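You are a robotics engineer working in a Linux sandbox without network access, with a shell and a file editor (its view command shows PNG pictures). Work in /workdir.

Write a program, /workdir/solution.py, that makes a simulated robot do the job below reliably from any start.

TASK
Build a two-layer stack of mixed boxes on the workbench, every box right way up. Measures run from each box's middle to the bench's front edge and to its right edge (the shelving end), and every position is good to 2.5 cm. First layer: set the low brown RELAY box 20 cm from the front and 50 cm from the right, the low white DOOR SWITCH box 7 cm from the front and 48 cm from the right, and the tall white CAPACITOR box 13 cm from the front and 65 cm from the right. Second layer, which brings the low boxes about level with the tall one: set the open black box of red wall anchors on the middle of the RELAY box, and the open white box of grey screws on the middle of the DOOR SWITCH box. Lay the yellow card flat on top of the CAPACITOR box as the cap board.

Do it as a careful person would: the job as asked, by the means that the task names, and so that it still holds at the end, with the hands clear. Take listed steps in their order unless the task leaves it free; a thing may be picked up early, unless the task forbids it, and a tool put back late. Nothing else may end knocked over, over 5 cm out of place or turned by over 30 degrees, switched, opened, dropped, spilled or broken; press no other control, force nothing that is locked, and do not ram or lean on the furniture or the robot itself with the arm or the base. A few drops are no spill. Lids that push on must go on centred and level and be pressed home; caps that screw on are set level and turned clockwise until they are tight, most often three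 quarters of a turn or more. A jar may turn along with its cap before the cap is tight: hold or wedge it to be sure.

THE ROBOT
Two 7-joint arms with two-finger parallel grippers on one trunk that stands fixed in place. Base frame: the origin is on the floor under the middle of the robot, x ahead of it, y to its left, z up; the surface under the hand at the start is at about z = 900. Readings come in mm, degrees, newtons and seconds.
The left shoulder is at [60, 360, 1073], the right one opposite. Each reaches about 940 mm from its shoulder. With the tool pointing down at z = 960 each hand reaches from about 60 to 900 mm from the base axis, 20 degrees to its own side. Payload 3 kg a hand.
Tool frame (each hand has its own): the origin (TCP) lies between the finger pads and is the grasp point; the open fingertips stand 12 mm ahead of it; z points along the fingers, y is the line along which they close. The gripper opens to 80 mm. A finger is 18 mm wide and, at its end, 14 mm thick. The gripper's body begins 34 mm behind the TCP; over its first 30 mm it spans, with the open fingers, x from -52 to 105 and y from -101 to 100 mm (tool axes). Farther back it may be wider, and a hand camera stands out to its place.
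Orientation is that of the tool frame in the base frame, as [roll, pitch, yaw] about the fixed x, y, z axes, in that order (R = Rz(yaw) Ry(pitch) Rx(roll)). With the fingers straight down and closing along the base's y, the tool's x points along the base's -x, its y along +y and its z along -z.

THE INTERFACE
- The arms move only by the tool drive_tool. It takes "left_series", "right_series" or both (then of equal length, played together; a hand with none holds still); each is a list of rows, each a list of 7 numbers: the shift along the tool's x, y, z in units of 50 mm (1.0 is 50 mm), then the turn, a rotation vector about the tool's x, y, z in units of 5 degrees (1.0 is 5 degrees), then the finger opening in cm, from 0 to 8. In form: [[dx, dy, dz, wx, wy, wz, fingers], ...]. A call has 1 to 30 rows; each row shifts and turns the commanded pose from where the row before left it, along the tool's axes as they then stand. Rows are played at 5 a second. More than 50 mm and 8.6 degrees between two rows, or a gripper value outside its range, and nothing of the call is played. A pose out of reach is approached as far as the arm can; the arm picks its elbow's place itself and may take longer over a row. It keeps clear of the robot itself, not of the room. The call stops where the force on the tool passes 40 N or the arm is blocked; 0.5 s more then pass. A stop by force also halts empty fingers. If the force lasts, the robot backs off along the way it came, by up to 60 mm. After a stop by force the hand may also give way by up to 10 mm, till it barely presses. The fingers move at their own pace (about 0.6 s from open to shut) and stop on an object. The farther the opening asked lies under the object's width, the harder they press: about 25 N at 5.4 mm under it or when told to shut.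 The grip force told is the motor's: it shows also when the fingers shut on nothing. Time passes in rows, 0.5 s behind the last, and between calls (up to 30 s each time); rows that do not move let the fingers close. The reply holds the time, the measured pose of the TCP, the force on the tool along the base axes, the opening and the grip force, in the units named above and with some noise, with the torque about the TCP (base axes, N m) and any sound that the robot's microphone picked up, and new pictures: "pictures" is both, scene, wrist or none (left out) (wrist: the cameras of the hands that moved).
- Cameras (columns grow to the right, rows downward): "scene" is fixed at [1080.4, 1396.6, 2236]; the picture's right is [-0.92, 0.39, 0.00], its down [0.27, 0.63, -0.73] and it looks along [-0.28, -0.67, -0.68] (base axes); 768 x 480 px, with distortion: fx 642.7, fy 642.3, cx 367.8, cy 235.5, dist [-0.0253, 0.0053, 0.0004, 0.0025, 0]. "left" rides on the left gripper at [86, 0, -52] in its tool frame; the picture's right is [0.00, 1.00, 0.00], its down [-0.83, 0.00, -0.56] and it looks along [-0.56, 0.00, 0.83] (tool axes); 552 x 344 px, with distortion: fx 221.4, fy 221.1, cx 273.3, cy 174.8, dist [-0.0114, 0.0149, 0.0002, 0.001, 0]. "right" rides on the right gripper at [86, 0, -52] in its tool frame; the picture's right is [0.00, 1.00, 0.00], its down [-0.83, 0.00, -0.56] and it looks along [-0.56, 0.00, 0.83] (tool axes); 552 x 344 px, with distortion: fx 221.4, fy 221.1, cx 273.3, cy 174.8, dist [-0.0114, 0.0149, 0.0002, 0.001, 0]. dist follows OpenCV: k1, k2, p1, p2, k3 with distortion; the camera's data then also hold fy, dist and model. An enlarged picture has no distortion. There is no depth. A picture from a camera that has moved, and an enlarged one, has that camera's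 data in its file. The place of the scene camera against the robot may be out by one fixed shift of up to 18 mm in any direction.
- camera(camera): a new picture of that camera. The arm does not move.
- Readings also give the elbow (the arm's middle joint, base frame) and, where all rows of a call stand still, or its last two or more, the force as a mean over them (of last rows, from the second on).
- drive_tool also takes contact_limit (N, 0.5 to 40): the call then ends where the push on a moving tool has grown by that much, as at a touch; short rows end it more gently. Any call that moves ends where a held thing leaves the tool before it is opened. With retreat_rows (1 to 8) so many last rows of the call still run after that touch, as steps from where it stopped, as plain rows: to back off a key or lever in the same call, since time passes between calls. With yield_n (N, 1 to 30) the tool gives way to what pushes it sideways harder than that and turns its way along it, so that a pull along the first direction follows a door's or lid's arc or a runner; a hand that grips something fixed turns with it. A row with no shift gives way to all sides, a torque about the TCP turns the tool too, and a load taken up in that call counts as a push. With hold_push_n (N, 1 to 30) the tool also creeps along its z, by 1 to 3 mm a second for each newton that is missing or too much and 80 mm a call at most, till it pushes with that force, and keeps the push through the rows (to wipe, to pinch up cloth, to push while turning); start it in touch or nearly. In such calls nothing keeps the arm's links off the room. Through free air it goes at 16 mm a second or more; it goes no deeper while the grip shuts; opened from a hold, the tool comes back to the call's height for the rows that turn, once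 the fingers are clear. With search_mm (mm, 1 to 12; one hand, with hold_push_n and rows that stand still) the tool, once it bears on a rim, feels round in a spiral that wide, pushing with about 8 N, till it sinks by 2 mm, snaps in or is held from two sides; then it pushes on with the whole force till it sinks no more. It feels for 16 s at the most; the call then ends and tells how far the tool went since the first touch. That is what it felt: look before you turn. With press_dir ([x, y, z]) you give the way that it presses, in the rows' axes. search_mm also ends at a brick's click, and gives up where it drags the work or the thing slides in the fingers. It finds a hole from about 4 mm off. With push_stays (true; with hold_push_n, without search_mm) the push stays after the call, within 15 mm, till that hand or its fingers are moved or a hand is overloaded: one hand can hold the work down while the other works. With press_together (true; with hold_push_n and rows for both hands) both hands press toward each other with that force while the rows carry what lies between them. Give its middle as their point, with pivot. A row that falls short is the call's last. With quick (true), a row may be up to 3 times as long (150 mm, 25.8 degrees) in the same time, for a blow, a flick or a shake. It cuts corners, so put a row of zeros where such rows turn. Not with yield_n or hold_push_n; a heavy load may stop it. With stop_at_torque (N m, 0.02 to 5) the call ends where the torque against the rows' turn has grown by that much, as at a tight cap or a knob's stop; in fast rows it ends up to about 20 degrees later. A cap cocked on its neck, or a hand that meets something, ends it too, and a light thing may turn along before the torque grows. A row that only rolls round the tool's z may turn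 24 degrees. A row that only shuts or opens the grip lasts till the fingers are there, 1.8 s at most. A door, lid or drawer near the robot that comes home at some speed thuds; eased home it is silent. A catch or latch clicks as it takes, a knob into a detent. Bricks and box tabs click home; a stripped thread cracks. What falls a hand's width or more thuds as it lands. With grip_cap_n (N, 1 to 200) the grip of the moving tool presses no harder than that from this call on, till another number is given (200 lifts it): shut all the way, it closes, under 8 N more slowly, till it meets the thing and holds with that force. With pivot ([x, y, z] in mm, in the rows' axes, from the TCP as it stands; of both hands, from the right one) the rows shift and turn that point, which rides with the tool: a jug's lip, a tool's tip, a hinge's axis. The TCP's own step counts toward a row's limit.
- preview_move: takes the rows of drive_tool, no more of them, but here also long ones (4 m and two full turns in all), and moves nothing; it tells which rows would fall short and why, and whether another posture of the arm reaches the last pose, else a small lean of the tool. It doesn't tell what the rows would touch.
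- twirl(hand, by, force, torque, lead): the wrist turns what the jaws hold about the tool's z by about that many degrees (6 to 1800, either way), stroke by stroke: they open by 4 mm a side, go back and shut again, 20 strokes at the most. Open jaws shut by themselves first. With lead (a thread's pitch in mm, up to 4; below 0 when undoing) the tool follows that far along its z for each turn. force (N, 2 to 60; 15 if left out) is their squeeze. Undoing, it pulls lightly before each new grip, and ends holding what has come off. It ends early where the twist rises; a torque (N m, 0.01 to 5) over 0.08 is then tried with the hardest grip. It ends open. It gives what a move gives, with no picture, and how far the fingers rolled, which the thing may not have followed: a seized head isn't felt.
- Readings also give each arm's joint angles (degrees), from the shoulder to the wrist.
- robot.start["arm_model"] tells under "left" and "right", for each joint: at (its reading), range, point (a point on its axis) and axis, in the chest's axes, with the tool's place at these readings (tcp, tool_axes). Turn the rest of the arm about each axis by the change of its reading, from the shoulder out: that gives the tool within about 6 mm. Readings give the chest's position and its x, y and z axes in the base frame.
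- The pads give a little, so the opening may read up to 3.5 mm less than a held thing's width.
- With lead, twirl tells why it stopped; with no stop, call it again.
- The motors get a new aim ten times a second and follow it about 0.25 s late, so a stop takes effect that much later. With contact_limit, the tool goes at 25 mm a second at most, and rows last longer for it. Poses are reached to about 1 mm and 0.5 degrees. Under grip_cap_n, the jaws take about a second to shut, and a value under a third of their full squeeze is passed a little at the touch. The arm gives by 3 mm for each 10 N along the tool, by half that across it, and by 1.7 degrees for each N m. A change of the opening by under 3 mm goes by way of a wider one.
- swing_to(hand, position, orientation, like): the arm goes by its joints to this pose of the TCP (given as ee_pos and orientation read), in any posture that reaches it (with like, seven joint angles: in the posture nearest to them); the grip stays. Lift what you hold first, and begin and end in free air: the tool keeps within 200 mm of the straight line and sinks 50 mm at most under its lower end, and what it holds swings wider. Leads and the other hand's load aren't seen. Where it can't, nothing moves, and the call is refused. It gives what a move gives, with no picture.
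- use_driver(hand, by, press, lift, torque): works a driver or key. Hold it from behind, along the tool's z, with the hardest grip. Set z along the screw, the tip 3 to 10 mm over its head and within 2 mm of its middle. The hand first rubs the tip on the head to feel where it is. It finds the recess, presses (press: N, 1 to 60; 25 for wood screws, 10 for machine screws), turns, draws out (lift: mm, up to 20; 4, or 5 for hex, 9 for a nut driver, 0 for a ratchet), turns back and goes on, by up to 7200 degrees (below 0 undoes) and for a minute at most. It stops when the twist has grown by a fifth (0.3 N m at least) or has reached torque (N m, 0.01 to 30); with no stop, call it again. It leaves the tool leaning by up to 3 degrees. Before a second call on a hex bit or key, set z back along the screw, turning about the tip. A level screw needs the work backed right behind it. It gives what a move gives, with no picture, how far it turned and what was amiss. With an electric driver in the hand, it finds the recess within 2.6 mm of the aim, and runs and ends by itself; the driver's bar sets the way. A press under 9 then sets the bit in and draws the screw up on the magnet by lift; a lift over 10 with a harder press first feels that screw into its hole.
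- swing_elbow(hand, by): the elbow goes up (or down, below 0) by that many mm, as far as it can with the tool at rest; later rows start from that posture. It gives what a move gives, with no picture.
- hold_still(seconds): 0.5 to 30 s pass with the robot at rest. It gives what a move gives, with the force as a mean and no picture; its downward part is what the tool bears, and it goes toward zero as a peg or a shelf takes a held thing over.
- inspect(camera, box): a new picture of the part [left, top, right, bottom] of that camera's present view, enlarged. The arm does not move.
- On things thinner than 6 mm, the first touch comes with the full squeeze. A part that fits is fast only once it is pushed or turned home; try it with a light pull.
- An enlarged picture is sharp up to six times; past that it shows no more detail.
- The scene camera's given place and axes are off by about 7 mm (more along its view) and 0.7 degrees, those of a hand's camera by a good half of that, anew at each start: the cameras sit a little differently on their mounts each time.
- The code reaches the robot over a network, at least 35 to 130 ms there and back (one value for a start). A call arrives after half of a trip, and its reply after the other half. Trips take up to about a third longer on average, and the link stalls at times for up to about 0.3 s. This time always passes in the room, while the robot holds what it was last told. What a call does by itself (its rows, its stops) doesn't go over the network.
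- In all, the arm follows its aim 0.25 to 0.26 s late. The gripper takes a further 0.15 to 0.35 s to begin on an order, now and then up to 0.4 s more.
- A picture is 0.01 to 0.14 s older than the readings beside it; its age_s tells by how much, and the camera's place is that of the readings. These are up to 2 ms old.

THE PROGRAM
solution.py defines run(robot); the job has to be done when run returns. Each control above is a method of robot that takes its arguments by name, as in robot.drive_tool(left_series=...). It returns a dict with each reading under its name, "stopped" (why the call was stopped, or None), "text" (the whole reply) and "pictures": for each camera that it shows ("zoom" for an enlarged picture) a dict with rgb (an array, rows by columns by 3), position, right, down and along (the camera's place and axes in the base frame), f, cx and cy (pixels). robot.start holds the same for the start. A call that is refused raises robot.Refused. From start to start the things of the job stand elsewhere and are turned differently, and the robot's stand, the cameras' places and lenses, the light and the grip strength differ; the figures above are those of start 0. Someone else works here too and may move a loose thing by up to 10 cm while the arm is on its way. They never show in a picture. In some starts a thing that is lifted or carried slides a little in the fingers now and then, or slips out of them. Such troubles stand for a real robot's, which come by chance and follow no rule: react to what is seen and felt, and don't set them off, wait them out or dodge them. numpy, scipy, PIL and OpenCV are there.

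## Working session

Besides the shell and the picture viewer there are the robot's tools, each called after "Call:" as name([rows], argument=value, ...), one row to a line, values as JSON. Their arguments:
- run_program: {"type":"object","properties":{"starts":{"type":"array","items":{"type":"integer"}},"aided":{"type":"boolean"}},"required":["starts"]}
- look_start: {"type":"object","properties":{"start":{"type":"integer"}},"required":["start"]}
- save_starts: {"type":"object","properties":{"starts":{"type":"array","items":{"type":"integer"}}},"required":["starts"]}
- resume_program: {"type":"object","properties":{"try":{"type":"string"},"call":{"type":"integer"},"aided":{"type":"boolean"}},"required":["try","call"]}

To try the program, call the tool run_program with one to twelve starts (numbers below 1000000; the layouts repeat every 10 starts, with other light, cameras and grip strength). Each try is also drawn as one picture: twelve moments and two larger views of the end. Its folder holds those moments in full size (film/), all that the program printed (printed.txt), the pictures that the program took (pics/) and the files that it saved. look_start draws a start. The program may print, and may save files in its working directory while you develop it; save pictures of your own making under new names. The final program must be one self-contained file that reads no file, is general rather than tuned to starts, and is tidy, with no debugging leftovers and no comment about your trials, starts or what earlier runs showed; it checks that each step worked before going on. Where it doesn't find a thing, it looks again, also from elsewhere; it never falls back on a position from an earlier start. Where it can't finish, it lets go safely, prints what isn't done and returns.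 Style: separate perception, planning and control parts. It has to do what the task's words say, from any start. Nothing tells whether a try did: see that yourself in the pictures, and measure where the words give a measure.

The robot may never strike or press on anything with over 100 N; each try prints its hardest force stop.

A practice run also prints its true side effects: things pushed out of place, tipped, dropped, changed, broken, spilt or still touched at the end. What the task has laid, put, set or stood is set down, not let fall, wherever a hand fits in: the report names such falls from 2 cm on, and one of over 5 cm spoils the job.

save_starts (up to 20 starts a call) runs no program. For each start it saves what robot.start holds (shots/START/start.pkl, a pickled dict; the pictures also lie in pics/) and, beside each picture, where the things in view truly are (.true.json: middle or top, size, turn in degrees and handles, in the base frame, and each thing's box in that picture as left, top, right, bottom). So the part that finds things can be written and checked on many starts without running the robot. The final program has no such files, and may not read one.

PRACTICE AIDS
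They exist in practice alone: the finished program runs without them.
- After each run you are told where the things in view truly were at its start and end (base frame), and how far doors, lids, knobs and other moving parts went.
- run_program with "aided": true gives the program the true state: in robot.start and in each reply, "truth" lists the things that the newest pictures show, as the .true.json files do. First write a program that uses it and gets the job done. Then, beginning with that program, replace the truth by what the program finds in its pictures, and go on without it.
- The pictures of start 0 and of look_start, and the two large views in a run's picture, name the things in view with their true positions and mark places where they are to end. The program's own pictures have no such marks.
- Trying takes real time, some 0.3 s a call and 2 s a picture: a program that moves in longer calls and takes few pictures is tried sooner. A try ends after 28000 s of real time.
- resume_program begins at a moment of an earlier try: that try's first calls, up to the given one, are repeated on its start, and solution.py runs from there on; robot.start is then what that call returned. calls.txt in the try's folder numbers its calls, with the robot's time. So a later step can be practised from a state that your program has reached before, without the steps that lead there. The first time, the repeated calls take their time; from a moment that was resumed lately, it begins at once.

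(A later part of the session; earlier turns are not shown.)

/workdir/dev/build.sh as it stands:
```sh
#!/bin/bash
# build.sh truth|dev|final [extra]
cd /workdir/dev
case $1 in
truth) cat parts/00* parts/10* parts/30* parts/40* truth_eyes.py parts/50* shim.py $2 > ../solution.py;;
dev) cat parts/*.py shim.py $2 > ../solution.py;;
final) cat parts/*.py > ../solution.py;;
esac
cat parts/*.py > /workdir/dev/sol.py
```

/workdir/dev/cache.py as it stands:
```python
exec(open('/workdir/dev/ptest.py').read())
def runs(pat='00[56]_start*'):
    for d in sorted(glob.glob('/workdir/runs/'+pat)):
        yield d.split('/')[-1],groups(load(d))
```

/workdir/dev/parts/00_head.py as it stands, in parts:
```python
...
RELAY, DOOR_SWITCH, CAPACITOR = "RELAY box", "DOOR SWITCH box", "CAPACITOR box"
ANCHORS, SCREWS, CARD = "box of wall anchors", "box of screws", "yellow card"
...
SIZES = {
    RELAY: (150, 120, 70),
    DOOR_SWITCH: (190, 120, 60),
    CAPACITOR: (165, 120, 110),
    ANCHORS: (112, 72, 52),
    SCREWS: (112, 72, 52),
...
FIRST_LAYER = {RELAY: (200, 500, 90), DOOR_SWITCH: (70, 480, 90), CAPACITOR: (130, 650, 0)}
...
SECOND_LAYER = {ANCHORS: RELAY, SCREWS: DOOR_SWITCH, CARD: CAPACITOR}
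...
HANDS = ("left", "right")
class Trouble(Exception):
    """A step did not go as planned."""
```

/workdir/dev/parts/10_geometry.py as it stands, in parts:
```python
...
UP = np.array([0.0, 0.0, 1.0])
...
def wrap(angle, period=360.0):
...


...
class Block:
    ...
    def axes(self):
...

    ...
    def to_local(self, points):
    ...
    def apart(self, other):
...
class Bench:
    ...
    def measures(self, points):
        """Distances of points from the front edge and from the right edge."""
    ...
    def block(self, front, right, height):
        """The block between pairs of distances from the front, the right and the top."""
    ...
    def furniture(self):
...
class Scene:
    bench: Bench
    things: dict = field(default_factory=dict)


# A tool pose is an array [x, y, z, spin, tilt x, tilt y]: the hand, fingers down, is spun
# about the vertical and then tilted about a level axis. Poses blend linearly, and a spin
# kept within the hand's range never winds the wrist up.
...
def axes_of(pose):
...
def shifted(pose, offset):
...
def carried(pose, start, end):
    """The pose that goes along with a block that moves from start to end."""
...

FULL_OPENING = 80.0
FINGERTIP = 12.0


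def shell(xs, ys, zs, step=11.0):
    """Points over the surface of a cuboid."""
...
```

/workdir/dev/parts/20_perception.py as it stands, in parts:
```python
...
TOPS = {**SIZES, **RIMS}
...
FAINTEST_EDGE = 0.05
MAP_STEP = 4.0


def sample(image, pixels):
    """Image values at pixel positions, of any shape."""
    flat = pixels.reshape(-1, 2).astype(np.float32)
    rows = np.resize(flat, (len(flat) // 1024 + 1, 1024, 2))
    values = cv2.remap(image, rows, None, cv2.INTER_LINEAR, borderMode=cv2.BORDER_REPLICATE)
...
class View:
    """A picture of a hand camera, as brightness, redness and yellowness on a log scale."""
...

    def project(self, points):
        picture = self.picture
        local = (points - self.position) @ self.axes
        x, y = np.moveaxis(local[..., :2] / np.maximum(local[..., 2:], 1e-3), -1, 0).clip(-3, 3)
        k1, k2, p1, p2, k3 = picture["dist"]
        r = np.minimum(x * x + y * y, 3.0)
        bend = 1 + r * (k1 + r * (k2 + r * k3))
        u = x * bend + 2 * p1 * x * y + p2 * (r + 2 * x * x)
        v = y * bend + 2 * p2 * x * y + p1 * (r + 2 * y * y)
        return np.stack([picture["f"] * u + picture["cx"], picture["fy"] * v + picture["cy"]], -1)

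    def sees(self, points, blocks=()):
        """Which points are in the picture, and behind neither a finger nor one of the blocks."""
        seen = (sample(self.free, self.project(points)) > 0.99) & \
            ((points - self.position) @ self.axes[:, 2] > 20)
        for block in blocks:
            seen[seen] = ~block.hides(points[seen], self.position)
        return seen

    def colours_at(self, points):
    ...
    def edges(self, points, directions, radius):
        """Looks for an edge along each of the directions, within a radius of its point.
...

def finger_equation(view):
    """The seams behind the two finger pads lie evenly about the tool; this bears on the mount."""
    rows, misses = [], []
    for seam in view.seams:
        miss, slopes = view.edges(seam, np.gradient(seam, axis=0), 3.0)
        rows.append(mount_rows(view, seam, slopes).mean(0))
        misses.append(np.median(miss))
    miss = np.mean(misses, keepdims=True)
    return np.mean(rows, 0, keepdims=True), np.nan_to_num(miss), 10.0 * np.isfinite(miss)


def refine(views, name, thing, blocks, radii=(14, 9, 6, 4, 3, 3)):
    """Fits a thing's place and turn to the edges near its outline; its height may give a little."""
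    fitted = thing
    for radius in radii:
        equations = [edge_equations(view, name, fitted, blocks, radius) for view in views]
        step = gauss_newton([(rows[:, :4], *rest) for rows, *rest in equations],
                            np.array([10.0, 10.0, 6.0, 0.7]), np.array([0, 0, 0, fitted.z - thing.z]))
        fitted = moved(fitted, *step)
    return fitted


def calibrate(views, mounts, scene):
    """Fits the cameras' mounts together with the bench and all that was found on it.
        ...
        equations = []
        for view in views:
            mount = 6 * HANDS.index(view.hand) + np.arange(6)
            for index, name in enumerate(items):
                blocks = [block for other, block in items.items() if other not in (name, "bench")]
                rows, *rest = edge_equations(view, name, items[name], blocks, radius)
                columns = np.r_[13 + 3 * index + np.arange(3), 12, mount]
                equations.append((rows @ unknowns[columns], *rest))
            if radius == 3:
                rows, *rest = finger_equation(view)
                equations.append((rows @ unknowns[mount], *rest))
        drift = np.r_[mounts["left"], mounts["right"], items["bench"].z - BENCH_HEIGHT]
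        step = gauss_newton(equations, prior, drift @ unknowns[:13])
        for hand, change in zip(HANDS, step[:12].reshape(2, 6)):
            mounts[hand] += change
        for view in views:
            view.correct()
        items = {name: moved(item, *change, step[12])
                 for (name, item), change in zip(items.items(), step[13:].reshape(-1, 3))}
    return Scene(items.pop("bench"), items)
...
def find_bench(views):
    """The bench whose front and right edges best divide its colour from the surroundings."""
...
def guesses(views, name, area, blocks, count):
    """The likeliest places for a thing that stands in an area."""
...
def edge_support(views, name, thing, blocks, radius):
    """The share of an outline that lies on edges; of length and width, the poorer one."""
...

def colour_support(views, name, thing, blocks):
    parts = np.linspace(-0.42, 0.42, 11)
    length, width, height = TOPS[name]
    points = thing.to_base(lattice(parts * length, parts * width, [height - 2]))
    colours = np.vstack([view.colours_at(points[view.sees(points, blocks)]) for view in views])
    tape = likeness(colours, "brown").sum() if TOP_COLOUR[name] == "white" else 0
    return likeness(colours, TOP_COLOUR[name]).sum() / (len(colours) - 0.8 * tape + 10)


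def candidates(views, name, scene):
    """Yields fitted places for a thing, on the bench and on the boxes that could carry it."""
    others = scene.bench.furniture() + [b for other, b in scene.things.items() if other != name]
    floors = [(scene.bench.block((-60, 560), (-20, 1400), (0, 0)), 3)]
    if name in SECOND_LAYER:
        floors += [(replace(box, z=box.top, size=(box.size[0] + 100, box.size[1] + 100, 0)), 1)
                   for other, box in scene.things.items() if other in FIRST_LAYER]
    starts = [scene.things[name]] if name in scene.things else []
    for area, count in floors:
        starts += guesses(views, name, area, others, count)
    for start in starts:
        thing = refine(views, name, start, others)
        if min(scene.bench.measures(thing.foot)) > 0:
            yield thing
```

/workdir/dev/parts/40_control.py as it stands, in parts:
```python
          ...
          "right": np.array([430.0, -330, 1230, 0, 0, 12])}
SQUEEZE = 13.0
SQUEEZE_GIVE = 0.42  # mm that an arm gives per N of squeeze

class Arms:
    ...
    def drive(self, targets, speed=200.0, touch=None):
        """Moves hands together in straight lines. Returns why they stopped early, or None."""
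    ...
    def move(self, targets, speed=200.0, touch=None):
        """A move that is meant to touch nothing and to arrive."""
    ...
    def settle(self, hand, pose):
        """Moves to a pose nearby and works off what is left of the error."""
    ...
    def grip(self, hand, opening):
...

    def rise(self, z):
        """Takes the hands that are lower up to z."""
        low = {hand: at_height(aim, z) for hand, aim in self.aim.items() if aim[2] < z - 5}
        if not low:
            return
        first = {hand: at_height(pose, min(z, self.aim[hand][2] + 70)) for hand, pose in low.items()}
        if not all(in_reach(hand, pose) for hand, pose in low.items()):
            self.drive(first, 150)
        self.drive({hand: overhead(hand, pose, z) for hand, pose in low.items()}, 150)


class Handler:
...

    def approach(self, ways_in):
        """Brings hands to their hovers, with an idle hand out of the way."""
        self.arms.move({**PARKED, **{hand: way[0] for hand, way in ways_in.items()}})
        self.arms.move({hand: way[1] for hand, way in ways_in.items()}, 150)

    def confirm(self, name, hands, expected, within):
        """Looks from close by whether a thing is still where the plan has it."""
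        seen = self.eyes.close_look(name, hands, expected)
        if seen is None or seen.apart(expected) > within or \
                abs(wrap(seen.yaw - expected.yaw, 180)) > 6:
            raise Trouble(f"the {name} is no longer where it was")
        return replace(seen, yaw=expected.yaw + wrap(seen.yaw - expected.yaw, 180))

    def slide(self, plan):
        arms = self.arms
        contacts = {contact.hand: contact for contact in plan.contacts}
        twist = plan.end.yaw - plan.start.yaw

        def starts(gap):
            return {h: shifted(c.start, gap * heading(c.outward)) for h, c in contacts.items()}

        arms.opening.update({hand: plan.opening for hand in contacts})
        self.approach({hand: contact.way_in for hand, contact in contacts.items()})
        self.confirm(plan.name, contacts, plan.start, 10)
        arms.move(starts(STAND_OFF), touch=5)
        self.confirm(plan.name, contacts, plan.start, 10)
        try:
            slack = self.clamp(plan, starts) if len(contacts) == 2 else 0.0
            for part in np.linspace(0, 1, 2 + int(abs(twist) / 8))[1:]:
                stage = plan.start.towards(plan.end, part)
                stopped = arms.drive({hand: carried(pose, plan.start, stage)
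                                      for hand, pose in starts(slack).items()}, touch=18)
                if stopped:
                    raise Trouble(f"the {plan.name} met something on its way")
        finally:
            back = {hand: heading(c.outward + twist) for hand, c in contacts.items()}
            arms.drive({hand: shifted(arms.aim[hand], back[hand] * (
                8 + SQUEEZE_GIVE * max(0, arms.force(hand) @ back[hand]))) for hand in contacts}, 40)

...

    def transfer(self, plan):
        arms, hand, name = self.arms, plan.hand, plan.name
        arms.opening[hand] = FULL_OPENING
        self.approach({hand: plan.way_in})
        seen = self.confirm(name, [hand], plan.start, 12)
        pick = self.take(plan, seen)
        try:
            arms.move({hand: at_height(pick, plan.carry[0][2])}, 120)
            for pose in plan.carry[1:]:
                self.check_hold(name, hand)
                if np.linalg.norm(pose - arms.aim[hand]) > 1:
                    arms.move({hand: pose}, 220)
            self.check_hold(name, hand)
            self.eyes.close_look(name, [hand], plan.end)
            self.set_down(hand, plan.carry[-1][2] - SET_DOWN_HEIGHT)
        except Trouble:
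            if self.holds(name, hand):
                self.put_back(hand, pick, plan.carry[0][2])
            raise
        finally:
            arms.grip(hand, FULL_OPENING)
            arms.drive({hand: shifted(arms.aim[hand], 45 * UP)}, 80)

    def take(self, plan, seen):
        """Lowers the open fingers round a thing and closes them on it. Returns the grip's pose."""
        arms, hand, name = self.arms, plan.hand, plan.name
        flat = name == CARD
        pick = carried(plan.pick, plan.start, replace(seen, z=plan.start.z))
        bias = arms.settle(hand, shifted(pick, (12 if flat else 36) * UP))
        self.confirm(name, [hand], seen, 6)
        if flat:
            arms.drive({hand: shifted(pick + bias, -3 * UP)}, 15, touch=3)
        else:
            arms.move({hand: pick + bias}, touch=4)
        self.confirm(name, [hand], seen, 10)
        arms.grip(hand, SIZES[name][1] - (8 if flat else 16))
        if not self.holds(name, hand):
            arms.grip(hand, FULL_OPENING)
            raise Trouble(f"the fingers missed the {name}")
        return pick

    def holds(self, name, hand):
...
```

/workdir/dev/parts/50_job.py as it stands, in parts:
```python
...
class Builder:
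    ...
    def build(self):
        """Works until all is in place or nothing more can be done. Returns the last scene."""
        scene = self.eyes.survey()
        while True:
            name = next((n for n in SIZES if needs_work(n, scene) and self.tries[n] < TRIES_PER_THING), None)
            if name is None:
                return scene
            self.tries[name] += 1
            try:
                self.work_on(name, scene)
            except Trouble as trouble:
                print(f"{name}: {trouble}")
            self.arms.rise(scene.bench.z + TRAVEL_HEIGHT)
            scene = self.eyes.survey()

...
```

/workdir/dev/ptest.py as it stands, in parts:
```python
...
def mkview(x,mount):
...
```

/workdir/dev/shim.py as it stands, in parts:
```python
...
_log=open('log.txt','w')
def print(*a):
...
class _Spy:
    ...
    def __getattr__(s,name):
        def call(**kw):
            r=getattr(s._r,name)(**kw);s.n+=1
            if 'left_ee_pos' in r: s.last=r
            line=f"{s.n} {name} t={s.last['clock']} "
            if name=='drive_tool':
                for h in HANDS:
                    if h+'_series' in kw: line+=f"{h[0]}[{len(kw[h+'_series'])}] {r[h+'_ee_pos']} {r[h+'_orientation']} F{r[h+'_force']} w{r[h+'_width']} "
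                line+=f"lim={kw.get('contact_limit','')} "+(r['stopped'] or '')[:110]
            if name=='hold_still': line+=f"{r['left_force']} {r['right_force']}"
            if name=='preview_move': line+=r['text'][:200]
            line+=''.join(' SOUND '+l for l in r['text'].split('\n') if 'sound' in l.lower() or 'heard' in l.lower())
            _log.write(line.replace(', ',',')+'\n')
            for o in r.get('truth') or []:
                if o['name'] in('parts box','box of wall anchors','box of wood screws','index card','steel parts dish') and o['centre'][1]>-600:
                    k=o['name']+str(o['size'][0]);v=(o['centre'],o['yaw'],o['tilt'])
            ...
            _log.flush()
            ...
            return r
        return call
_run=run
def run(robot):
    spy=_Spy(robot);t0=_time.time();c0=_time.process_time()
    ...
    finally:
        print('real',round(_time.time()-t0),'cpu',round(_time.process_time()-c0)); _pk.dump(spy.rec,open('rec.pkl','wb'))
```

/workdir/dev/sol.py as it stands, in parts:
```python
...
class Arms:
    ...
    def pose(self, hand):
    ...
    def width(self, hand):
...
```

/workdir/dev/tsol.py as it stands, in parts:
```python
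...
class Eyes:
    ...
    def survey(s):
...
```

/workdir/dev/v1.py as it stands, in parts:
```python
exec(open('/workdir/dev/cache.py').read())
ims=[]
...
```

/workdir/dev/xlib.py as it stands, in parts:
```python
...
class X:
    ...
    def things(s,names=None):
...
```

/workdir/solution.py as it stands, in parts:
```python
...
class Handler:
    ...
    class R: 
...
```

View /workdir/pics/v1.png

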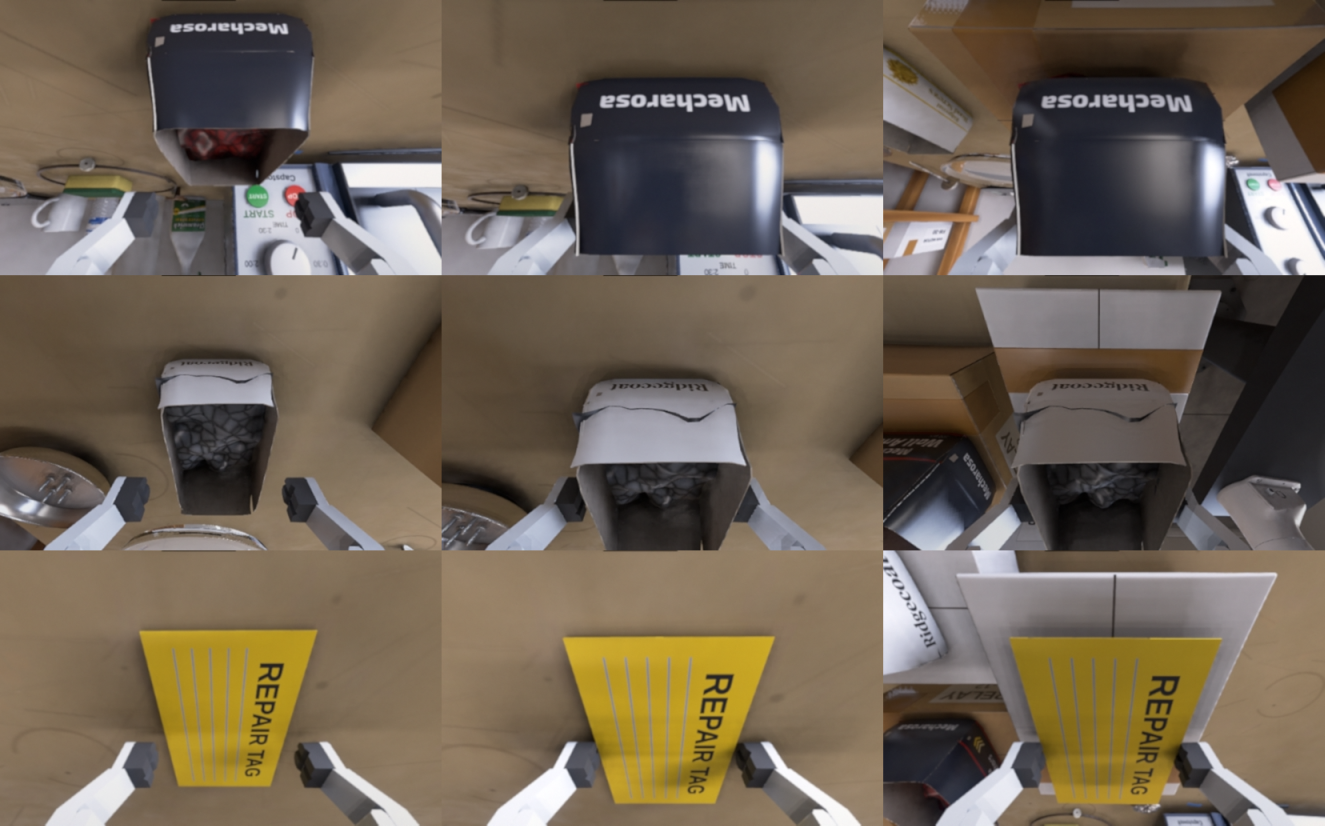

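```bash
cd /workdir/dev; python3 - <<'E'
p='parts/20_perception.py';s=open(p).read()
a=s.index('def finger_equation');b=s.index('def refine')
s=s[:a]+s[b:]
s=s.replace('''            if radius == 3:
                rows, *rest = finger_equation(view)
                equations.append((rows @ unknowns[mount], *rest))
''','')
s=s.replace('''    def project(self, points):''','''    def centre_on_fingers(self):
        """Shifts the camera sideways until the seams behind the finger pads lie as pictured."""
        shifts = []
        for seam in self.seams:
            misses, slopes = self.edges(seam, np.gradient(seam, axis=0), 3.0)
            shifts.append(-np.median(misses / (slopes @ self.axes[:, 0])))
        self.position = self.position + np.nan_to_num(np.mean(shifts)) * self.axes[:, 0]

    def project(self, points):''')
a=s.index('def candidates')
s=s[:a]+'''def rating(views, name, thing, blocks):
    """How well the views bear out a thing at this place, from 0 to 1."""
    return math.sqrt(colour_support(views, name, thing, blocks)) * \\
        edge_support(views, name, thing, blocks, 3)


def search(views, name, scene):
    """The best rated place for a thing, on the bench or on a box that could carry it."""
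    others = scene.blocks(without=name)
    floors = [(scene.bench.block((-60, 560), (-20, 1400), (0, 0)), 3)]
    if name in SECOND_LAYER:
        floors += [(replace(box, z=box.top, size=(box.size[0] + 100, box.size[1] + 100, 0)), 1)
                   for other, box in scene.things.items() if other in FIRST_LAYER]
    starts = [scene.things[name]] if name in scene.things else []
    for area, count in floors:
        starts += guesses(views, name, area, others, count)
    rated = [(0.0, None)]
    for start in starts:
        thing = refine(views, name, start, others)
        if min(scene.bench.measures(thing.foot)) > 0:
            rated.append((rating(views, name, thing, others), replace(thing, z=start.z)))
    return max(rated, key=lambda option: option[0])


class Eyes:
    """Takes pictures with the hand cameras and keeps the scene that they last showed."""

    def __init__(self, robot, arms):
        self.robot, self.arms = robot, arms
        self.mounts = {hand: np.zeros(6) for hand in HANDS}
        self.scene = None
        self.doubted = []

    def view(self, hand):
        picture = self.robot.camera(camera=hand)["pictures"][hand]
        return View(hand, picture, self.mounts[hand], self.arms.pose(hand), self.arms.width(hand))

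    def take_in(self, views):
        """Finds the things in views of the whole bench; the first time, the bench as well."""
        if self.scene is None:
            rough = self.recognise(views, Scene(find_bench(views)))
            self.scene = calibrate(views, self.mounts, rough)
        self.scene = self.recognise(views, self.scene)
        return self.scene

    @staticmethod
    def recognise(views, last):
        """The scene in the views. Of the last one, only what they bear out is kept."""
        scene = Scene(last.bench, {
            name: thing for name, thing in last.things.items()
            if rating(views, name, thing, last.blocks(without=name)) > FOUND})
        ratings = dict.fromkeys(SEARCH_ORDER, 0.0)
        for name in SEARCH_ORDER * 2:
            if ratings[name] < SURE:
                ratings[name], scene.things[name] = search(views, name, scene)
                if ratings[name] < FOUND:
                    del scene.things[name]
        return scene

    def close_look(self, name, hands, expected, held=()):
        """The thing as these hands see it near the expected place, or None if it isn't there.

        A place that was doubted before, and where the thing has been found again since,
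        needs less proof.
        """
        views = [self.view(hand) for hand in hands]
        if name == CARD:
            views[0].centre_on_fingers()
        others = [*self.scene.blocks(without=name), *held]
        seen = refine(views, name, expected, others)
        doubts = sum(place.apart(expected) < 6 for place in self.doubted)
        if edge_support(views, name, seen, others, 3) > CLOSE_SUPPORT * 0.6 ** doubts:
            return replace(seen, z=expected.z)
        self.doubted.append(expected)
        return None
'''
s=s.replace('''MAP_STEP = 4.0
''','''MAP_STEP = 4.0

# The tall things first, as they hide the others.
SEARCH_ORDER = (CAPACITOR, RELAY, DOOR_SWITCH, ANCHORS, SCREWS, CARD)
FOUND, SURE = 0.55, 0.8
CLOSE_SUPPORT = 0.7
''')
open(p,'w').write(s)
p='parts/10_geometry.py';s=open(p).read()
s=s.replace('''    things: dict = field(default_factory=dict)
''','''    things: dict = field(default_factory=dict)

    def blocks(self, without):
        return self.bench.furniture() + [b for name, b in self.things.items() if name != without]
''').replace("\n\n\n\nFULL_OPENING","\n\n\nFULL_OPENING")
open(p,'w').write(s)
E
cat > t5.py <<'E'
exec(open('/workdir/dev/cache.py').read())
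import collections
E=collections.defaultdict(list);C=collections.defaultdict(list)
for name,G in runs(sys.argv[1]):
    ey=Eyes(None,None);t0=time.process_time();j=0;ns=0
    for k,g in enumerate(G):
        sc=g['sc'];V=[mkview(x,ey.mounts[x['cam']]) for x in g['x']]
        if g['hi']:
            j=0
            if len(V)<4: continue
            s=ey.take_in(V);ns+=1
            if k==0: print(name,'bench',np.array([s.bench.x-sc.bench.x,s.bench.y-sc.bench.y,s.bench.z-900,s.bench.yaw]),end=' ')
            for n in SIZES:
                tr=sc.things[n]
                if n not in s.things: print('MISS',k,n);continue
                c=s.things[n]
                if c.apart(tr)>7 or abs(c.z-tr.z)>5 or abs(wrap(c.yaw-tr.yaw,180))>5: print('WRONG',k,n,c,tr)
                else: E[n].append([c.x-tr.x,c.y-tr.y,wrap(c.yaw-tr.yaw,180)])
        else:
            j+=1
            if len(V)>1: continue
            tcp=np.array(g['x'][0]['read'][g['x'][0]['cam']+'_ee_pos'])
            n=min(SECOND_LAYER,key=lambda m:np.linalg.norm((sc.things[m].foot-tcp)[:2]))
            if j==4:
                b=SECOND_LAYER[n];oth=ey.scene.blocks(b)+[sc.things[n]];e=ey.scene.things[b]
                c=refine(V,b,e,oth);C[b].append([edge_support(V,b,c,oth,3),c.x-e.x,c.y-e.y,c.yaw-e.yaw])
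            if j==2 and n==CARD:
                e=ey.scene.things[n];oth=ey.scene.blocks(n);tr=sc.things[n]
                c0=refine(V,n,e,oth);V[0].centre_on_fingers();c=refine(V,n,e,oth)
                C['card'].append([edge_support(V,n,c,oth,3),tr.to_local(c0.foot)[1],tr.to_local(c.foot)[1],wrap(c.yaw-tr.yaw,180)])
    print('cpu/survey',round((time.process_time()-t0)/ns,1),flush=True)
for n in SIZES: print(n,len(E[n]),np.mean(E[n],0),np.std(E[n],0),np.abs(E[n]).max(0))
for n in C: print(n);print(np.array(C[n]).T)
E
(python3 t5.py '006_start2[0-4]' > /tmp/a.txt 2>&1 &) ; python3 t5.py '006_start2[5-9]' > /tmp/b.txt 2>&1; sleep 45; cat /tmp/a.txt /tmp/b.txt
```

```text
006_start20 bench [0.46 0.36 0.05 0.11] MISS 27 RELAY box
MISS 27 box of wall anchors
MISS 32 RELAY box
MISS 32 box of wall anchors
MISS 37 RELAY box
MISS 37 CAPACITOR box
MISS 37 box of wall anchors
MISS 37 yellow card
cpu/survey 5.0
006_start21 bench [-2.04  0.01  0.44 -0.04] MISS 14 RELAY box
MISS 14 box of wall anchors
MISS 19 RELAY box
MISS 19 box of wall anchors
MISS 24 RELAY box
MISS 24 CAPACITOR box
MISS 24 box of wall anchors
MISS 24 yellow card
cpu/survey 5.4
006_start22 bench [-1.77  2.01  1.44 -0.12] MISS 17 RELAY box
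MISS 17 box of wall anchors
MISS 22 RELAY box
MISS 22 DOOR SWITCH box
MISS 22 box of wall anchors
MISS 22 box of screws
MISS 27 RELAY box
MISS 27 CAPACITOR box
MISS 27 box of wall anchors
MISS 27 yellow card
cpu/survey 5.1
006_start23 bench [-0.09  1.24  0.31  0.05] MISS 14 RELAY box
MISS 14 box of wall anchors
MISS 19 RELAY box
MISS 19 box of wall anchors
MISS 24 RELAY box
MISS 24 CAPACITOR box
MISS 24 box of wall anchors
MISS 24 yellow card
cpu/survey 5.1
006_start24 bench [2.01 0.85 0.99 0.04] MISS 14 RELAY box
MISS 14 box of wall anchors
MISS 19 RELAY box
MISS 19 box of wall anchors
MISS 23 RELAY box
MISS 23 box of wall anchors
MISS 28 RELAY box
MISS 28 CAPACITOR box
MISS 28 box of wall anchors
MISS 28 yellow card
cpu/survey 5.7
RELAY box 26 [-0.1  -0.44  0.18] [0.76 0.49 0.27] [1.29 1.33 0.57]
DOOR SWITCH box 41 [ 0.12 -0.18  0.11] [0.93 0.54 0.15] [1.67 1.26 0.35]
CAPACITOR box 37 [-0.05 -0.36  0.05] [0.8  0.44 0.19] [2.04 1.34 0.58]
box of wall anchors 26 [-0.24 -0.71 -0.56] [0.68 0.53 0.72] [1.72 1.96 2.23]
box of screws 41 [0.51 1.11 0.4 ] [1.8  0.63 0.58] [3.93 1.98 1.58]
yellow card 37 [ 0.15 -1.41  0.13] [0.75 0.82 0.28] [1.47 3.2  0.69]
RELAY box
[[ 0.79  0.33  0.88  0.93  0.9 ]
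 [-1.8  -0.09  1.08  0.13  1.34]
 [ 1.26  0.39 -0.67 -0.53  1.06]
 [ 0.64  0.18 -0.01 -0.01  0.55]]
DOOR SWITCH box
[[ 0.85  0.86  0.    0.    0.  ]
 [-0.94 -0.03  0.03 -0.04  0.43]
 [ 1.97 -0.54 -0.   -0.   -0.  ]
 [ 0.19 -0.01 -0.47 -0.39 -0.93]]
card
[[ 0.88  0.88  0.88  0.88  0.88  0.88]
 [-0.63 -0.6   0.58 -0.64 -1.37 -1.88]
 [-0.54 -0.01 -0.15 -0.21 -0.09 -0.2 ]
 [ 0.33  0.31 -0.15 -0.25  0.13 -0.23]]
CAPACITOR box
[[ 0.93  0.93  0.95  0.95  0.87]
 [-2.06 -0.2   1.14 -0.44  0.54]
 [ 0.7   0.56  0.65  0.05  1.1 ]
 [-0.04  0.04  0.14  0.02  0.05]]
006_start25 bench [3.1  1.13 1.28 0.15] MISS 17 RELAY box
MISS 17 box of wall anchors
MISS 22 RELAY box
MISS 22 box of wall anchors
MISS 27 RELAY box
MISS 27 CAPACITOR box
MISS 27 box of wall anchors
MISS 27 yellow card
cpu/survey 5.5
006_start26 bench [ 0.95  0.88 -0.03  0.1 ] MISS 14 RELAY box
MISS 14 box of wall anchors
MISS 19 RELAY box
MISS 19 box of wall anchors
MISS 24 RELAY box
MISS 24 CAPACITOR box
MISS 24 box of wall anchors
MISS 24 yellow card
cpu/survey 5.1
006_start27 bench [-1.38 -0.51 -0.79  0.03] MISS 14 RELAY box
MISS 14 box of wall anchors
MISS 19 RELAY box
MISS 19 box of wall anchors
MISS 21 RELAY box
MISS 21 box of wall anchors
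MISS 26 RELAY box
MISS 26 CAPACITOR box
MISS 26 box of wall anchors
MISS 26 yellow card
cpu/survey 5.5
006_start28 bench [4.32 2.68 0.88 0.19] MISS 14 RELAY box
MISS 14 box of wall anchors
MISS 19 RELAY box
MISS 19 box of wall anchors
MISS 24 RELAY box
MISS 24 CAPACITOR box
MISS 24 box of wall anchors
MISS 24 yellow card
cpu/survey 5.4
006_start29 bench [3.46 0.   1.86 0.09] MISS 17 RELAY box
MISS 17 box of wall anchors
MISS 22 RELAY box
MISS 22 box of wall anchors
MISS 27 RELAY box
MISS 27 CAPACITOR box
MISS 27 box of wall anchors
MISS 27 yellow card
cpu/survey 5.6
RELAY box 22 [-0.35 -0.11  0.21] [0.45 0.54 0.19] [1.69 1.26 0.58]
DOOR SWITCH box 38 [-0.16 -0.61  0.26] [0.64 0.56 0.19] [1.33 1.6  0.59]
CAPACITOR box 33 [-0.74 -0.04  0.16] [0.56 0.52 0.17] [1.69 1.18 0.47]
box of wall anchors 22 [-1.36 -0.03 -0.75] [0.73 0.57 0.6 ] [2.71 0.97 1.98]
box of screws 38 [0.37 0.98 0.3 ] [2.16 0.63 0.38] [3.16 2.26 1.37]
yellow card 33 [-1.15 -1.11  0.43] [0.65 0.74 0.29] [2.51 2.35 0.77]
RELAY box
[[ 0.33  0.86  0.92  0.93  0.89]
 [ 0.61 -0.16  0.63  0.5  -0.57]
 [-0.36 -0.29  1.31 -0.41  0.37]
 [ 0.24 -0.05 -0.1   0.08 -0.25]]
DOOR SWITCH box
[[ 0.    0.85  0.    0.    0.86]
 [ 1.98 -0.36  0.85  0.93 -0.45]
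 [ 0.02  0.84  0.    0.01  0.19]
 [-0.62  0.02 -0.49 -0.21 -0.02]]
card
[[ 0.88  0.88  0.88  0.88  0.88]
 [-1.74 -0.45 -0.39  1.14  1.06]
 [-0.49 -0.5  -0.38 -0.42  0.29]
 [ 0.49  0.51  0.18  0.72  0.15]]
CAPACITOR box
[[ 0.93  0.95  0.84  0.81  0.88]
 [-0.56 -0.03  0.22 -1.61 -1.12]
 [-0.83 -0.08  1.15 -1.07 -0.47]
 [ 0.11  0.04  0.01  0.15  0.17]]
```

```bash
cd /workdir/dev; cat > t6.py <<'E'
exec(open('/workdir/dev/cache.py').read())
for name,G in runs(sys.argv[1]):
    g=G[0];sc=g['sc'];mounts={h:np.zeros(6) for h in HANDS}
    V=[mkview(x,mounts[x['cam']]) for x in g['x']]
    s2=calibrate(V,mounts,Scene(find_bench(V),sc.things))
    g=G[-1];sc=g['sc'];V=[mkview(x,mounts[x['cam']]) for x in g['x']]
    out=[]
    for r,n in SECOND_LAYER.items():
        oth=[t for m,t in sc.things.items() if m not in(n,r)]
        c=refine(V,n,sc.things[n],oth)
        out+=[np.array([colour_support(V,n,c,oth),edge_support(V,n,c,oth,3),c.apart(sc.things[n]),colour_support(V,n,c,oth+[sc.things[r]])])]
    print(name,len(V),*out)
E
python3 t6.py '006_start2*'
```

```text
006_start20 4 [0.25 0.78 0.79 0.88] [0.56 0.88 0.59 0.71] [0.33 0.96 1.3  0.78]
006_start21 6 [0.24 0.86 1.17 0.8 ] [0.51 0.81 1.56 0.74] [0.32 0.96 1.78 0.79]
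006_start22 4 [0.26 0.89 0.68 0.76] [0.52 0.84 0.63 0.69] [0.33 0.95 0.2  0.79]
006_start23 6 [0.27 0.88 0.92 0.92] [0.58 0.93 0.4  0.79] [0.32 0.97 0.95 0.73]
006_start24 4 [0.22 0.82 1.02 0.78] [0.57 0.85 0.33 0.71] [0.32 0.94 0.5  0.76]
006_start25 4 [0.22 0.86 0.64 0.83] [0.51 0.92 1.5  0.64] [0.32 0.9  1.61 0.86]
006_start26 6 [0.24 0.86 0.92 0.85] [0.5  0.91 0.36 0.7 ] [0.33 0.95 0.59 0.82]
006_start27 4 [0.24 0.83 0.44 0.86] [0.47 0.91 1.42 0.64] [0.29 0.97 1.03 0.88]
006_start28 6 [0.25 0.89 0.75 0.81] [0.5  0.92 0.34 0.74] [0.31 0.96 1.15 0.75]
006_start29 4 [0.21 0.86 0.28 0.69] [0.5  0.96 1.14 0.71] [0.33 0.94 0.47 0.77]
```

```bash
cd /workdir/dev; python3 - <<'E'
p='parts/20_perception.py';s=open(p).read()
s=s.replace('''def colour_support(views, name, thing, blocks):
    parts = np.linspace(-0.42, 0.42, 11)
    length, width, height = TOPS[name]
''','''def colour_support(views, name, thing, blocks):
    """The share of a top that has its colour. What may lie on a closed box is left out."""
    parts = np.linspace(-0.45, 0.45, 15)
    length, width, height = TOPS[name]
    if name in FIRST_LAYER:
        blocks = [*blocks, replace(thing, z=thing.top, size=SIZES[ANCHORS])]
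''')
open(p,'w').write(s)
s=open('t5.py').read()
s=s.replace("                c=s.things[n]\n","                c=s.things[n];R[n].append(rating(V,n,c,s.blocks(n)))\n").replace("E=coll","R=collections.defaultdict(list);E=coll").replace("np.abs(E[n]).max(0))","np.abs(E[n]).max(0),'rating',np.percentile(R[n],[0,10,50]))").replace("for n in C: print(n);print(np.array(C[n]).T)","")
open('t5.py','w').write(s)
E
(python3 t5.py '006_start2[0-4]' > /tmp/a.txt 2>&1 &) ; python3 t5.py '006_start2[5-9]' > /tmp/b.txt 2>&1; sleep 35; cat /tmp/a.txt /tmp/b.txt
```

```text
006_start20 bench [0.46 0.36 0.05 0.11] cpu/survey 5.5
006_start21 bench [-2.04  0.01  0.44 -0.04] MISS 14 RELAY box
MISS 14 box of wall anchors
MISS 19 RELAY box
MISS 19 box of wall anchors
MISS 24 RELAY box
MISS 24 box of wall anchors
cpu/survey 6.0
006_start22 bench [-1.79  2.05  1.44 -0.12] cpu/survey 5.5
006_start23 bench [-0.09  1.24  0.31  0.05] cpu/survey 5.3
006_start24 bench [2.01 0.85 0.99 0.04] cpu/survey 6.3
RELAY box 39 [-0.16 -0.39  0.19] [0.75 0.49 0.22] [1.29 1.33 0.57] rating [0.74 0.79 0.87]
DOOR SWITCH box 42 [ 0.12 -0.17  0.11] [0.92 0.54 0.14] [1.67 1.26 0.34] rating [0.69 0.77 0.88]
CAPACITOR box 42 [-0.08 -0.38  0.05] [0.81 0.46 0.18] [2.04 1.39 0.59] rating [0.82 0.85 0.91]
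box of wall anchors 39 [-0.23 -0.83 -0.33] [0.78 0.58 0.67] [2.02 2.37 1.78] rating [0.72 0.75 0.81]
box of screws 42 [0.44 1.12 0.39] [1.85 0.63 0.58] [3.93 1.98 1.59] rating [0.79 0.81 0.9 ]
yellow card 42 [ 0.08 -1.28  0.11] [0.79 0.89 0.36] [1.78 3.2  1.14] rating [0.86 0.86 0.92]
006_start25 bench [3.07 1.22 1.33 0.15] cpu/survey 6.2
006_start26 bench [ 0.95  0.88 -0.03  0.1 ] MISS 14 RELAY box
MISS 14 box of wall anchors
MISS 19 RELAY box
MISS 19 box of wall anchors
MISS 24 RELAY box
MISS 24 box of wall anchors
cpu/survey 5.4
006_start27 bench [-1.38 -0.51 -0.79  0.03] MISS 14 RELAY box
MISS 14 box of wall anchors
MISS 19 RELAY box
MISS 19 box of wall anchors
MISS 21 RELAY box
MISS 21 box of wall anchors
MISS 26 RELAY box
MISS 26 box of wall anchors
cpu/survey 6.0
006_start28 bench [4.32 2.68 0.88 0.19] cpu/survey 5.7
006_start29 bench [3.46 0.   1.86 0.09] cpu/survey 6.1
RELAY box 31 [-0.34 -0.06  0.23] [0.46 0.53 0.2 ] [1.71 1.24 0.58] rating [0.74 0.77 0.89]
DOOR SWITCH box 38 [-0.16 -0.62  0.25] [0.64 0.56 0.18] [1.33 1.58 0.59] rating [0.74 0.79 0.88]
CAPACITOR box 38 [-0.7   0.    0.17] [0.58 0.54 0.17] [1.69 1.17 0.47] rating [0.77 0.83 0.87]
box of wall anchors 31 [-1.14  0.02 -0.58] [0.76 0.54 0.6 ] [2.73 1.   1.99] rating [0.74 0.79 0.83]
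box of screws 38 [0.48 0.98 0.3 ] [2.11 0.62 0.38] [3.15 2.26 1.37] rating [0.76 0.78 0.85]
yellow card 38 [-1.05 -0.97  0.37] [0.73 0.81 0.34] [2.5  2.33 0.83] rating [0.77 0.9  0.91]
```

```bash
cd /workdir/dev; python3 - <<'E'
p='parts/20_perception.py';s=open(p).read()
a=s.index('        """The scene in the views. Of the last');b=s.index('    def close_look')
s=s[:a]+'''        """The scene in the views. Of the last one, only what they bear out is kept.

        What is missing is first placed on trial, so that each thing is then judged with
        all that may hide it.
        """
        scene = Scene(last.bench, {
            name: thing for name, thing in last.things.items()
            if edge_support(views, name, thing, last.blocks(without=name), 3) > FOUND})
        trials = [(name, ON_TRIAL) for name in SEARCH_ORDER if name not in scene.things]
        for name, least in trials + [(name, FOUND) for name in SEARCH_ORDER]:
            score, scene.things[name] = search(views, name, scene)
            if score < least:
                del scene.things[name]
        return scene

'''+s[b:]
s=s.replace("FOUND, SURE = 0.55, 0.8","ON_TRIAL, FOUND = 0.4, 0.55")
open(p,'w').write(s)
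E
(python3 t5.py '006_start2[0-4]' > /tmp/a.txt 2>&1 &) ; python3 t5.py '006_start2[5-9]' > /tmp/b.txt 2>&1; sleep 35; cat /tmp/a.txt /tmp/b.txt
```

```text
006_start20 bench [0.7  0.14 0.6  0.14] cpu/survey 5.4
006_start21 bench [-2.    0.05  0.42 -0.03] cpu/survey 6.0
006_start22 bench [-1.79  2.03  1.45 -0.12] cpu/survey 6.1
006_start23 bench [-0.1   1.27  0.32  0.05] cpu/survey 5.9
006_start24 bench [2.01 0.85 0.99 0.04] cpu/survey 6.0
RELAY box 42 [-0.31 -0.27  0.17] [0.74 0.42 0.28] [1.4  1.18 0.68] rating [0.73 0.77 0.87]
DOOR SWITCH box 42 [ 0.1  -0.11  0.11] [0.89 0.5  0.15] [1.68 1.11 0.34] rating [0.69 0.77 0.88]
CAPACITOR box 42 [-0.14 -0.35  0.05] [0.77 0.44 0.18] [2.04 1.33 0.61] rating [0.84 0.87 0.91]
box of wall anchors 42 [-0.43 -0.71 -0.39] [0.77 0.47 0.62] [2.03 1.77 1.82] rating [0.72 0.76 0.81]
box of screws 42 [0.43 1.2  0.41] [1.85 0.64 0.57] [3.93 1.97 1.59] rating [0.79 0.81 0.9 ]
yellow card 42 [-0.01 -1.42  0.12] [0.82 0.93 0.37] [1.78 3.2  1.12] rating [0.86 0.86 0.92]
006_start25 bench [3.07 1.22 1.33 0.15] cpu/survey 5.9
006_start26 bench [ 0.92  0.87 -0.01  0.09] cpu/survey 6.2
006_start27 bench [-1.38 -0.51 -0.79  0.03] cpu/survey 6.1
006_start28 bench [4.32 2.68 0.88 0.19] cpu/survey 6.0
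006_start29 bench [ 3.47 -0.    1.86  0.09] cpu/survey 6.1
RELAY box 38 [-0.37 -0.08  0.24] [0.43 0.49 0.19] [1.71 1.24 0.58] rating [0.74 0.76 0.85]
DOOR SWITCH box 38 [-0.17 -0.61  0.25] [0.64 0.55 0.19] [1.31 1.57 0.59] rating [0.76 0.8  0.87]
CAPACITOR box 38 [-0.7   0.01  0.17] [0.58 0.54 0.17] [1.69 1.17 0.47] rating [0.77 0.83 0.88]
box of wall anchors 38 [-1.01 -0.08 -0.46] [0.75 0.54 0.64] [2.73 1.05 2.  ] rating [0.74 0.79 0.84]
box of screws 38 [0.48 0.98 0.3 ] [2.11 0.62 0.38] [3.16 2.26 1.37] rating [0.76 0.78 0.85]
yellow card 38 [-1.05 -0.97  0.37] [0.73 0.81 0.33] [2.5  2.33 0.78] rating [0.77 0.9  0.91]
```

```bash
cd /workdir/dev; python3 - <<'E'
p='parts/40_control.py';s=open(p).read()
s=s.replace('''SQUEEZE = 13.0
''','''
# Poses from which the two hand cameras, between them, see the whole bench.
HOME = {"left": np.array([500.0, 330, 1270, 0, 0, 2]),
        "right": np.array([500.0, -250, 1270, 0, 0, 2])}
HOME_JOINTS = {"left": [0, -20, 0, 110, 0, 92, 0], "right": [-10, -18, 22, 107, 6, 92, 8]}
LOOKOUTS = [dict(zip(HANDS, np.array(poses, float))) for poses in (
    ([700, 130, 1240, -170, 0, -22], [540, -330, 1240, 45, 0, 0]),
    ([670, 250, 1260, -90, 20, 0], [670, -200, 1260, 90, -20, 0]),
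)]
MORE_LOOKOUTS = [dict(zip(HANDS, np.array(poses, float))) for poses in (
    ([620, 520, 1240, -120, 0, 0], [580, 0, 1250, 0, 0, 0]),
    ([580, 160, 1250, 30, 0, 0], [700, -270, 1240, 140, 0, -12]),
)]

SQUEEZE = 13.0
''')
s=s.replace('''    def rise(self, z):''','''    def unwind(self):
        """Returns both arms to their home posture, so that the elbows never drift outward."""
        for hand, pose in HOME.items():
            angles = Rotation.from_matrix(axes_of(pose)).as_euler("xyz", degrees=True)
            self.reading = self.robot.swing_to(hand=hand, position=pose[:3].tolist(),
                                               orientation=angles.tolist(), like=HOME_JOINTS[hand])
            self.aim[hand] = self.pose(hand) if self.reading["stopped"] else pose

    def rise(self, z):''')
s=s.replace('''    def approach(self, ways_in):''','''    def survey(self):
        """Looks the bench over; if a thing is missing, again, and from more places."""
        self.arms.opening = dict.fromkeys(HANDS, FULL_OPENING)
        for lookouts in (LOOKOUTS, MORE_LOOKOUTS + LOOKOUTS):
            views = []
            for lookout in (*lookouts, HOME):
                self.arms.drive(lookout)
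                views += [self.eyes.view(hand) for hand in HANDS]
            self.arms.unwind()
            scene = self.eyes.take_in(views)
            if len(scene.things) == len(SIZES):
                break
        return scene

    def approach(self, ways_in):''')
s=s.replace('''        return replace(seen, yaw=expected.yaw + wrap(seen.yaw - expected.yaw, 180))
''','''        return seen
''')
s=s.replace('''                    raise Trouble(f"the {plan.name} met something on its way")
''','''                    raise Trouble(f"the {plan.name} met something on its way")
            if len(contacts) == 2:
                self.make_up_lag(plan)
''')
s=s.replace('''    def transfer(self, plan):''','''    def make_up_lag(self, plan):
        """A heavy box trails behind the hands; this takes it the rest of the way."""
        for _ in range(2):
            seen = self.eyes.close_look(plan.name, HANDS, plan.end)
            if seen is None or not 2.5 < seen.apart(plan.end) < 15:
                return
            lag = plan.end.foot - seen.foot
            self.arms.drive({hand: shifted(self.arms.aim[hand], lag) for hand in HANDS}, touch=18)

    def transfer(self, plan):''')
s=s.replace('''            self.eyes.close_look(name, [hand], plan.end)
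''','''            [self.eyes.view(h) for h in (hand, *(h for h in HANDS if h != hand))]
''')
s=s.replace('''            arms.drive({hand: shifted(pick + bias, -3 * UP)}, 15, touch=3)
''','''            arms.drive({hand: shifted(pick + bias, -3 * UP)}, 15, touch=3)
            self.confirm(name, [hand], seen, 10)
''').replace('''        self.confirm(name, [hand], seen, 10)
        arms.grip(''','''        arms.grip(''')
s=s.replace('''            arms.drive({hand: shifted(pick + bias, -3 * UP)}, 15, touch=3)
    ''','''            arms.drive({hand: shifted(pick + bias, -3 * UP)}, 15, touch=3)
    ''')
s=s.replace('''        pick = carried(plan.pick, plan.start, replace(seen, z=plan.start.z))
        bias = arms.settle(hand, shifted(pick, (12 if flat else 36) * UP))
        self.confirm(name, [hand], seen, 6)
''','''        above = (12 if flat else 36) * UP
        pick = carried(plan.pick, plan.start, seen)
        bias = arms.settle(hand, shifted(pick, above))
        seen = self.confirm(name, [hand], seen, 6)
        if flat:
            pick = carried(plan.pick, plan.start, seen)
            bias = arms.settle(hand, shifted(pick, above))
''')
open(p,'w').write(s)
p='parts/50_job.py';s=open(p).read()
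s=s.replace("self.eyes.survey()","self.handler.survey()")
open(p,'w').write(s)
s=open('shim.py').read()
s=s.replace("""            _log.write(line.replace(', ',',')+'\\n')""","""            line+=''.join(' LEANT '+l[:200] for l in r['text'].split('\\n') if 'leant' in l.lower() or 'hardest' in l.lower())
            if 'right_elbow' in r:
                s.elbow=min(getattr(s,'elbow',0),r['right_elbow'][1])
                if r['right_elbow'][1]<-395: line+=f" ELBOW {r['right_elbow']}"
            _log.write(line.replace(', ',',')+'\\n')""")
s=s.replace("print('real',","print('elbow',getattr(spy,'elbow',0),'clock',spy.last['clock'],'real',")
s=s.replace("_run=run\n","""_take=Eyes.take_in
def _take_in(s,views):
    sc=_take(s,views)
    print('SCENE',len(views),np.round([sc.bench.x,sc.bench.y,sc.bench.z,sc.bench.yaw],1),*[f"{n[-11:]}:({t.x:.0f},{t.y:.0f},{t.z:.0f},{t.yaw:.0f}|{rating(views,n,t,sc.blocks(n)):.2f})" for n,t in sc.things.items()])
    return sc
Eyes.take_in=_take_in
_close=Eyes.close_look
def _close_look(s,name,hands,e,*a,**k):
    t=_close(s,name,hands,e,*a,**k)
    print('CLOSE',name,t and np.round([t.x-e.x,t.y-e.y,t.yaw-e.yaw],1))
    return t
Eyes.close_look=_close_look
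_run=run
""")
open('shim.py','w').write(s)
E
sed -n '/def take/,/def holds/p' parts/40_control.py; sed -n '/def settle/,/def grip/p' parts/40_control.py; ./build.sh dev; python3 -c "import sys; sys.path.insert(0,'/workdir/dev'); import sol"
```

```text
    def take(self, plan, seen):
        """Lowers the open fingers round a thing and closes them on it. Returns the grip's pose."""
        arms, hand, name = self.arms, plan.hand, plan.name
        flat = name == CARD
        above = (12 if flat else 36) * UP
        pick = carried(plan.pick, plan.start, seen)
        bias = arms.settle(hand, shifted(pick, above))
        seen = self.confirm(name, [hand], seen, 6)
        if flat:
            pick = carried(plan.pick, plan.start, seen)
            bias = arms.settle(hand, shifted(pick, above))
        if flat:
            arms.drive({hand: shifted(pick + bias, -3 * UP)}, 15, touch=3)
            self.confirm(name, [hand], seen, 10)
        else:
            arms.move({hand: pick + bias}, touch=4)
        arms.grip(hand, SIZES[name][1] - (8 if flat else 16))
        if not self.holds(name, hand):
            arms.grip(hand, FULL_OPENING)
            raise Trouble(f"the fingers missed the {name}")
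        return pick

    def holds(self, name, hand):
    def settle(self, hand, pose):
        """Moves to a pose nearby and works off what is left of the error."""
        self.move({hand: pose}, 100)
        for _ in range(3):
            error = pose - self.pose(hand)
            if np.linalg.norm(error[:2]) < 0.5 and abs(error[3]) < 0.4:
                break
            self.move({hand: self.aim[hand] + error * [0.8, 0.8, 0, 0.8, 0, 0]})
        return self.aim[hand] - pose

    def grip(self, hand, opening):
```

```bash
cd /workdir/dev; python3 - <<'E'
p='parts/40_control.py';s=open(p).read()
a=s.index('        flat = name == CARD\n');b=s.index('        if not self.holds(name, hand):\n            arms.grip')
s=s[:a]+'''        flat = name == CARD
        above = (12 if flat else 36) * UP
        pick = carried(plan.pick, plan.start, seen)
        bias = arms.settle(hand, shifted(pick, above))
        seen = self.confirm(name, [hand], seen, 6)
        if flat:
            # The card is only a little narrower than the open fingers.
            pick = carried(plan.pick, plan.start, seen)
            bias = arms.settle(hand, shifted(pick, above))
            arms.drive({hand: shifted(pick + bias, -3 * UP)}, 15, touch=3)
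            self.confirm(name, [hand], seen, 10)
        else:
            arms.move({hand: pick + bias}, touch=4)
        arms.grip(hand, SIZES[name][1] - (8 if flat else 16))
'''+s[b:]
open(p,'w').write(s)
E
./build.sh dev; python3 -c "import sys; sys.path.insert(0,'/workdir/dev'); import sol"
```

```text
(no output)
```

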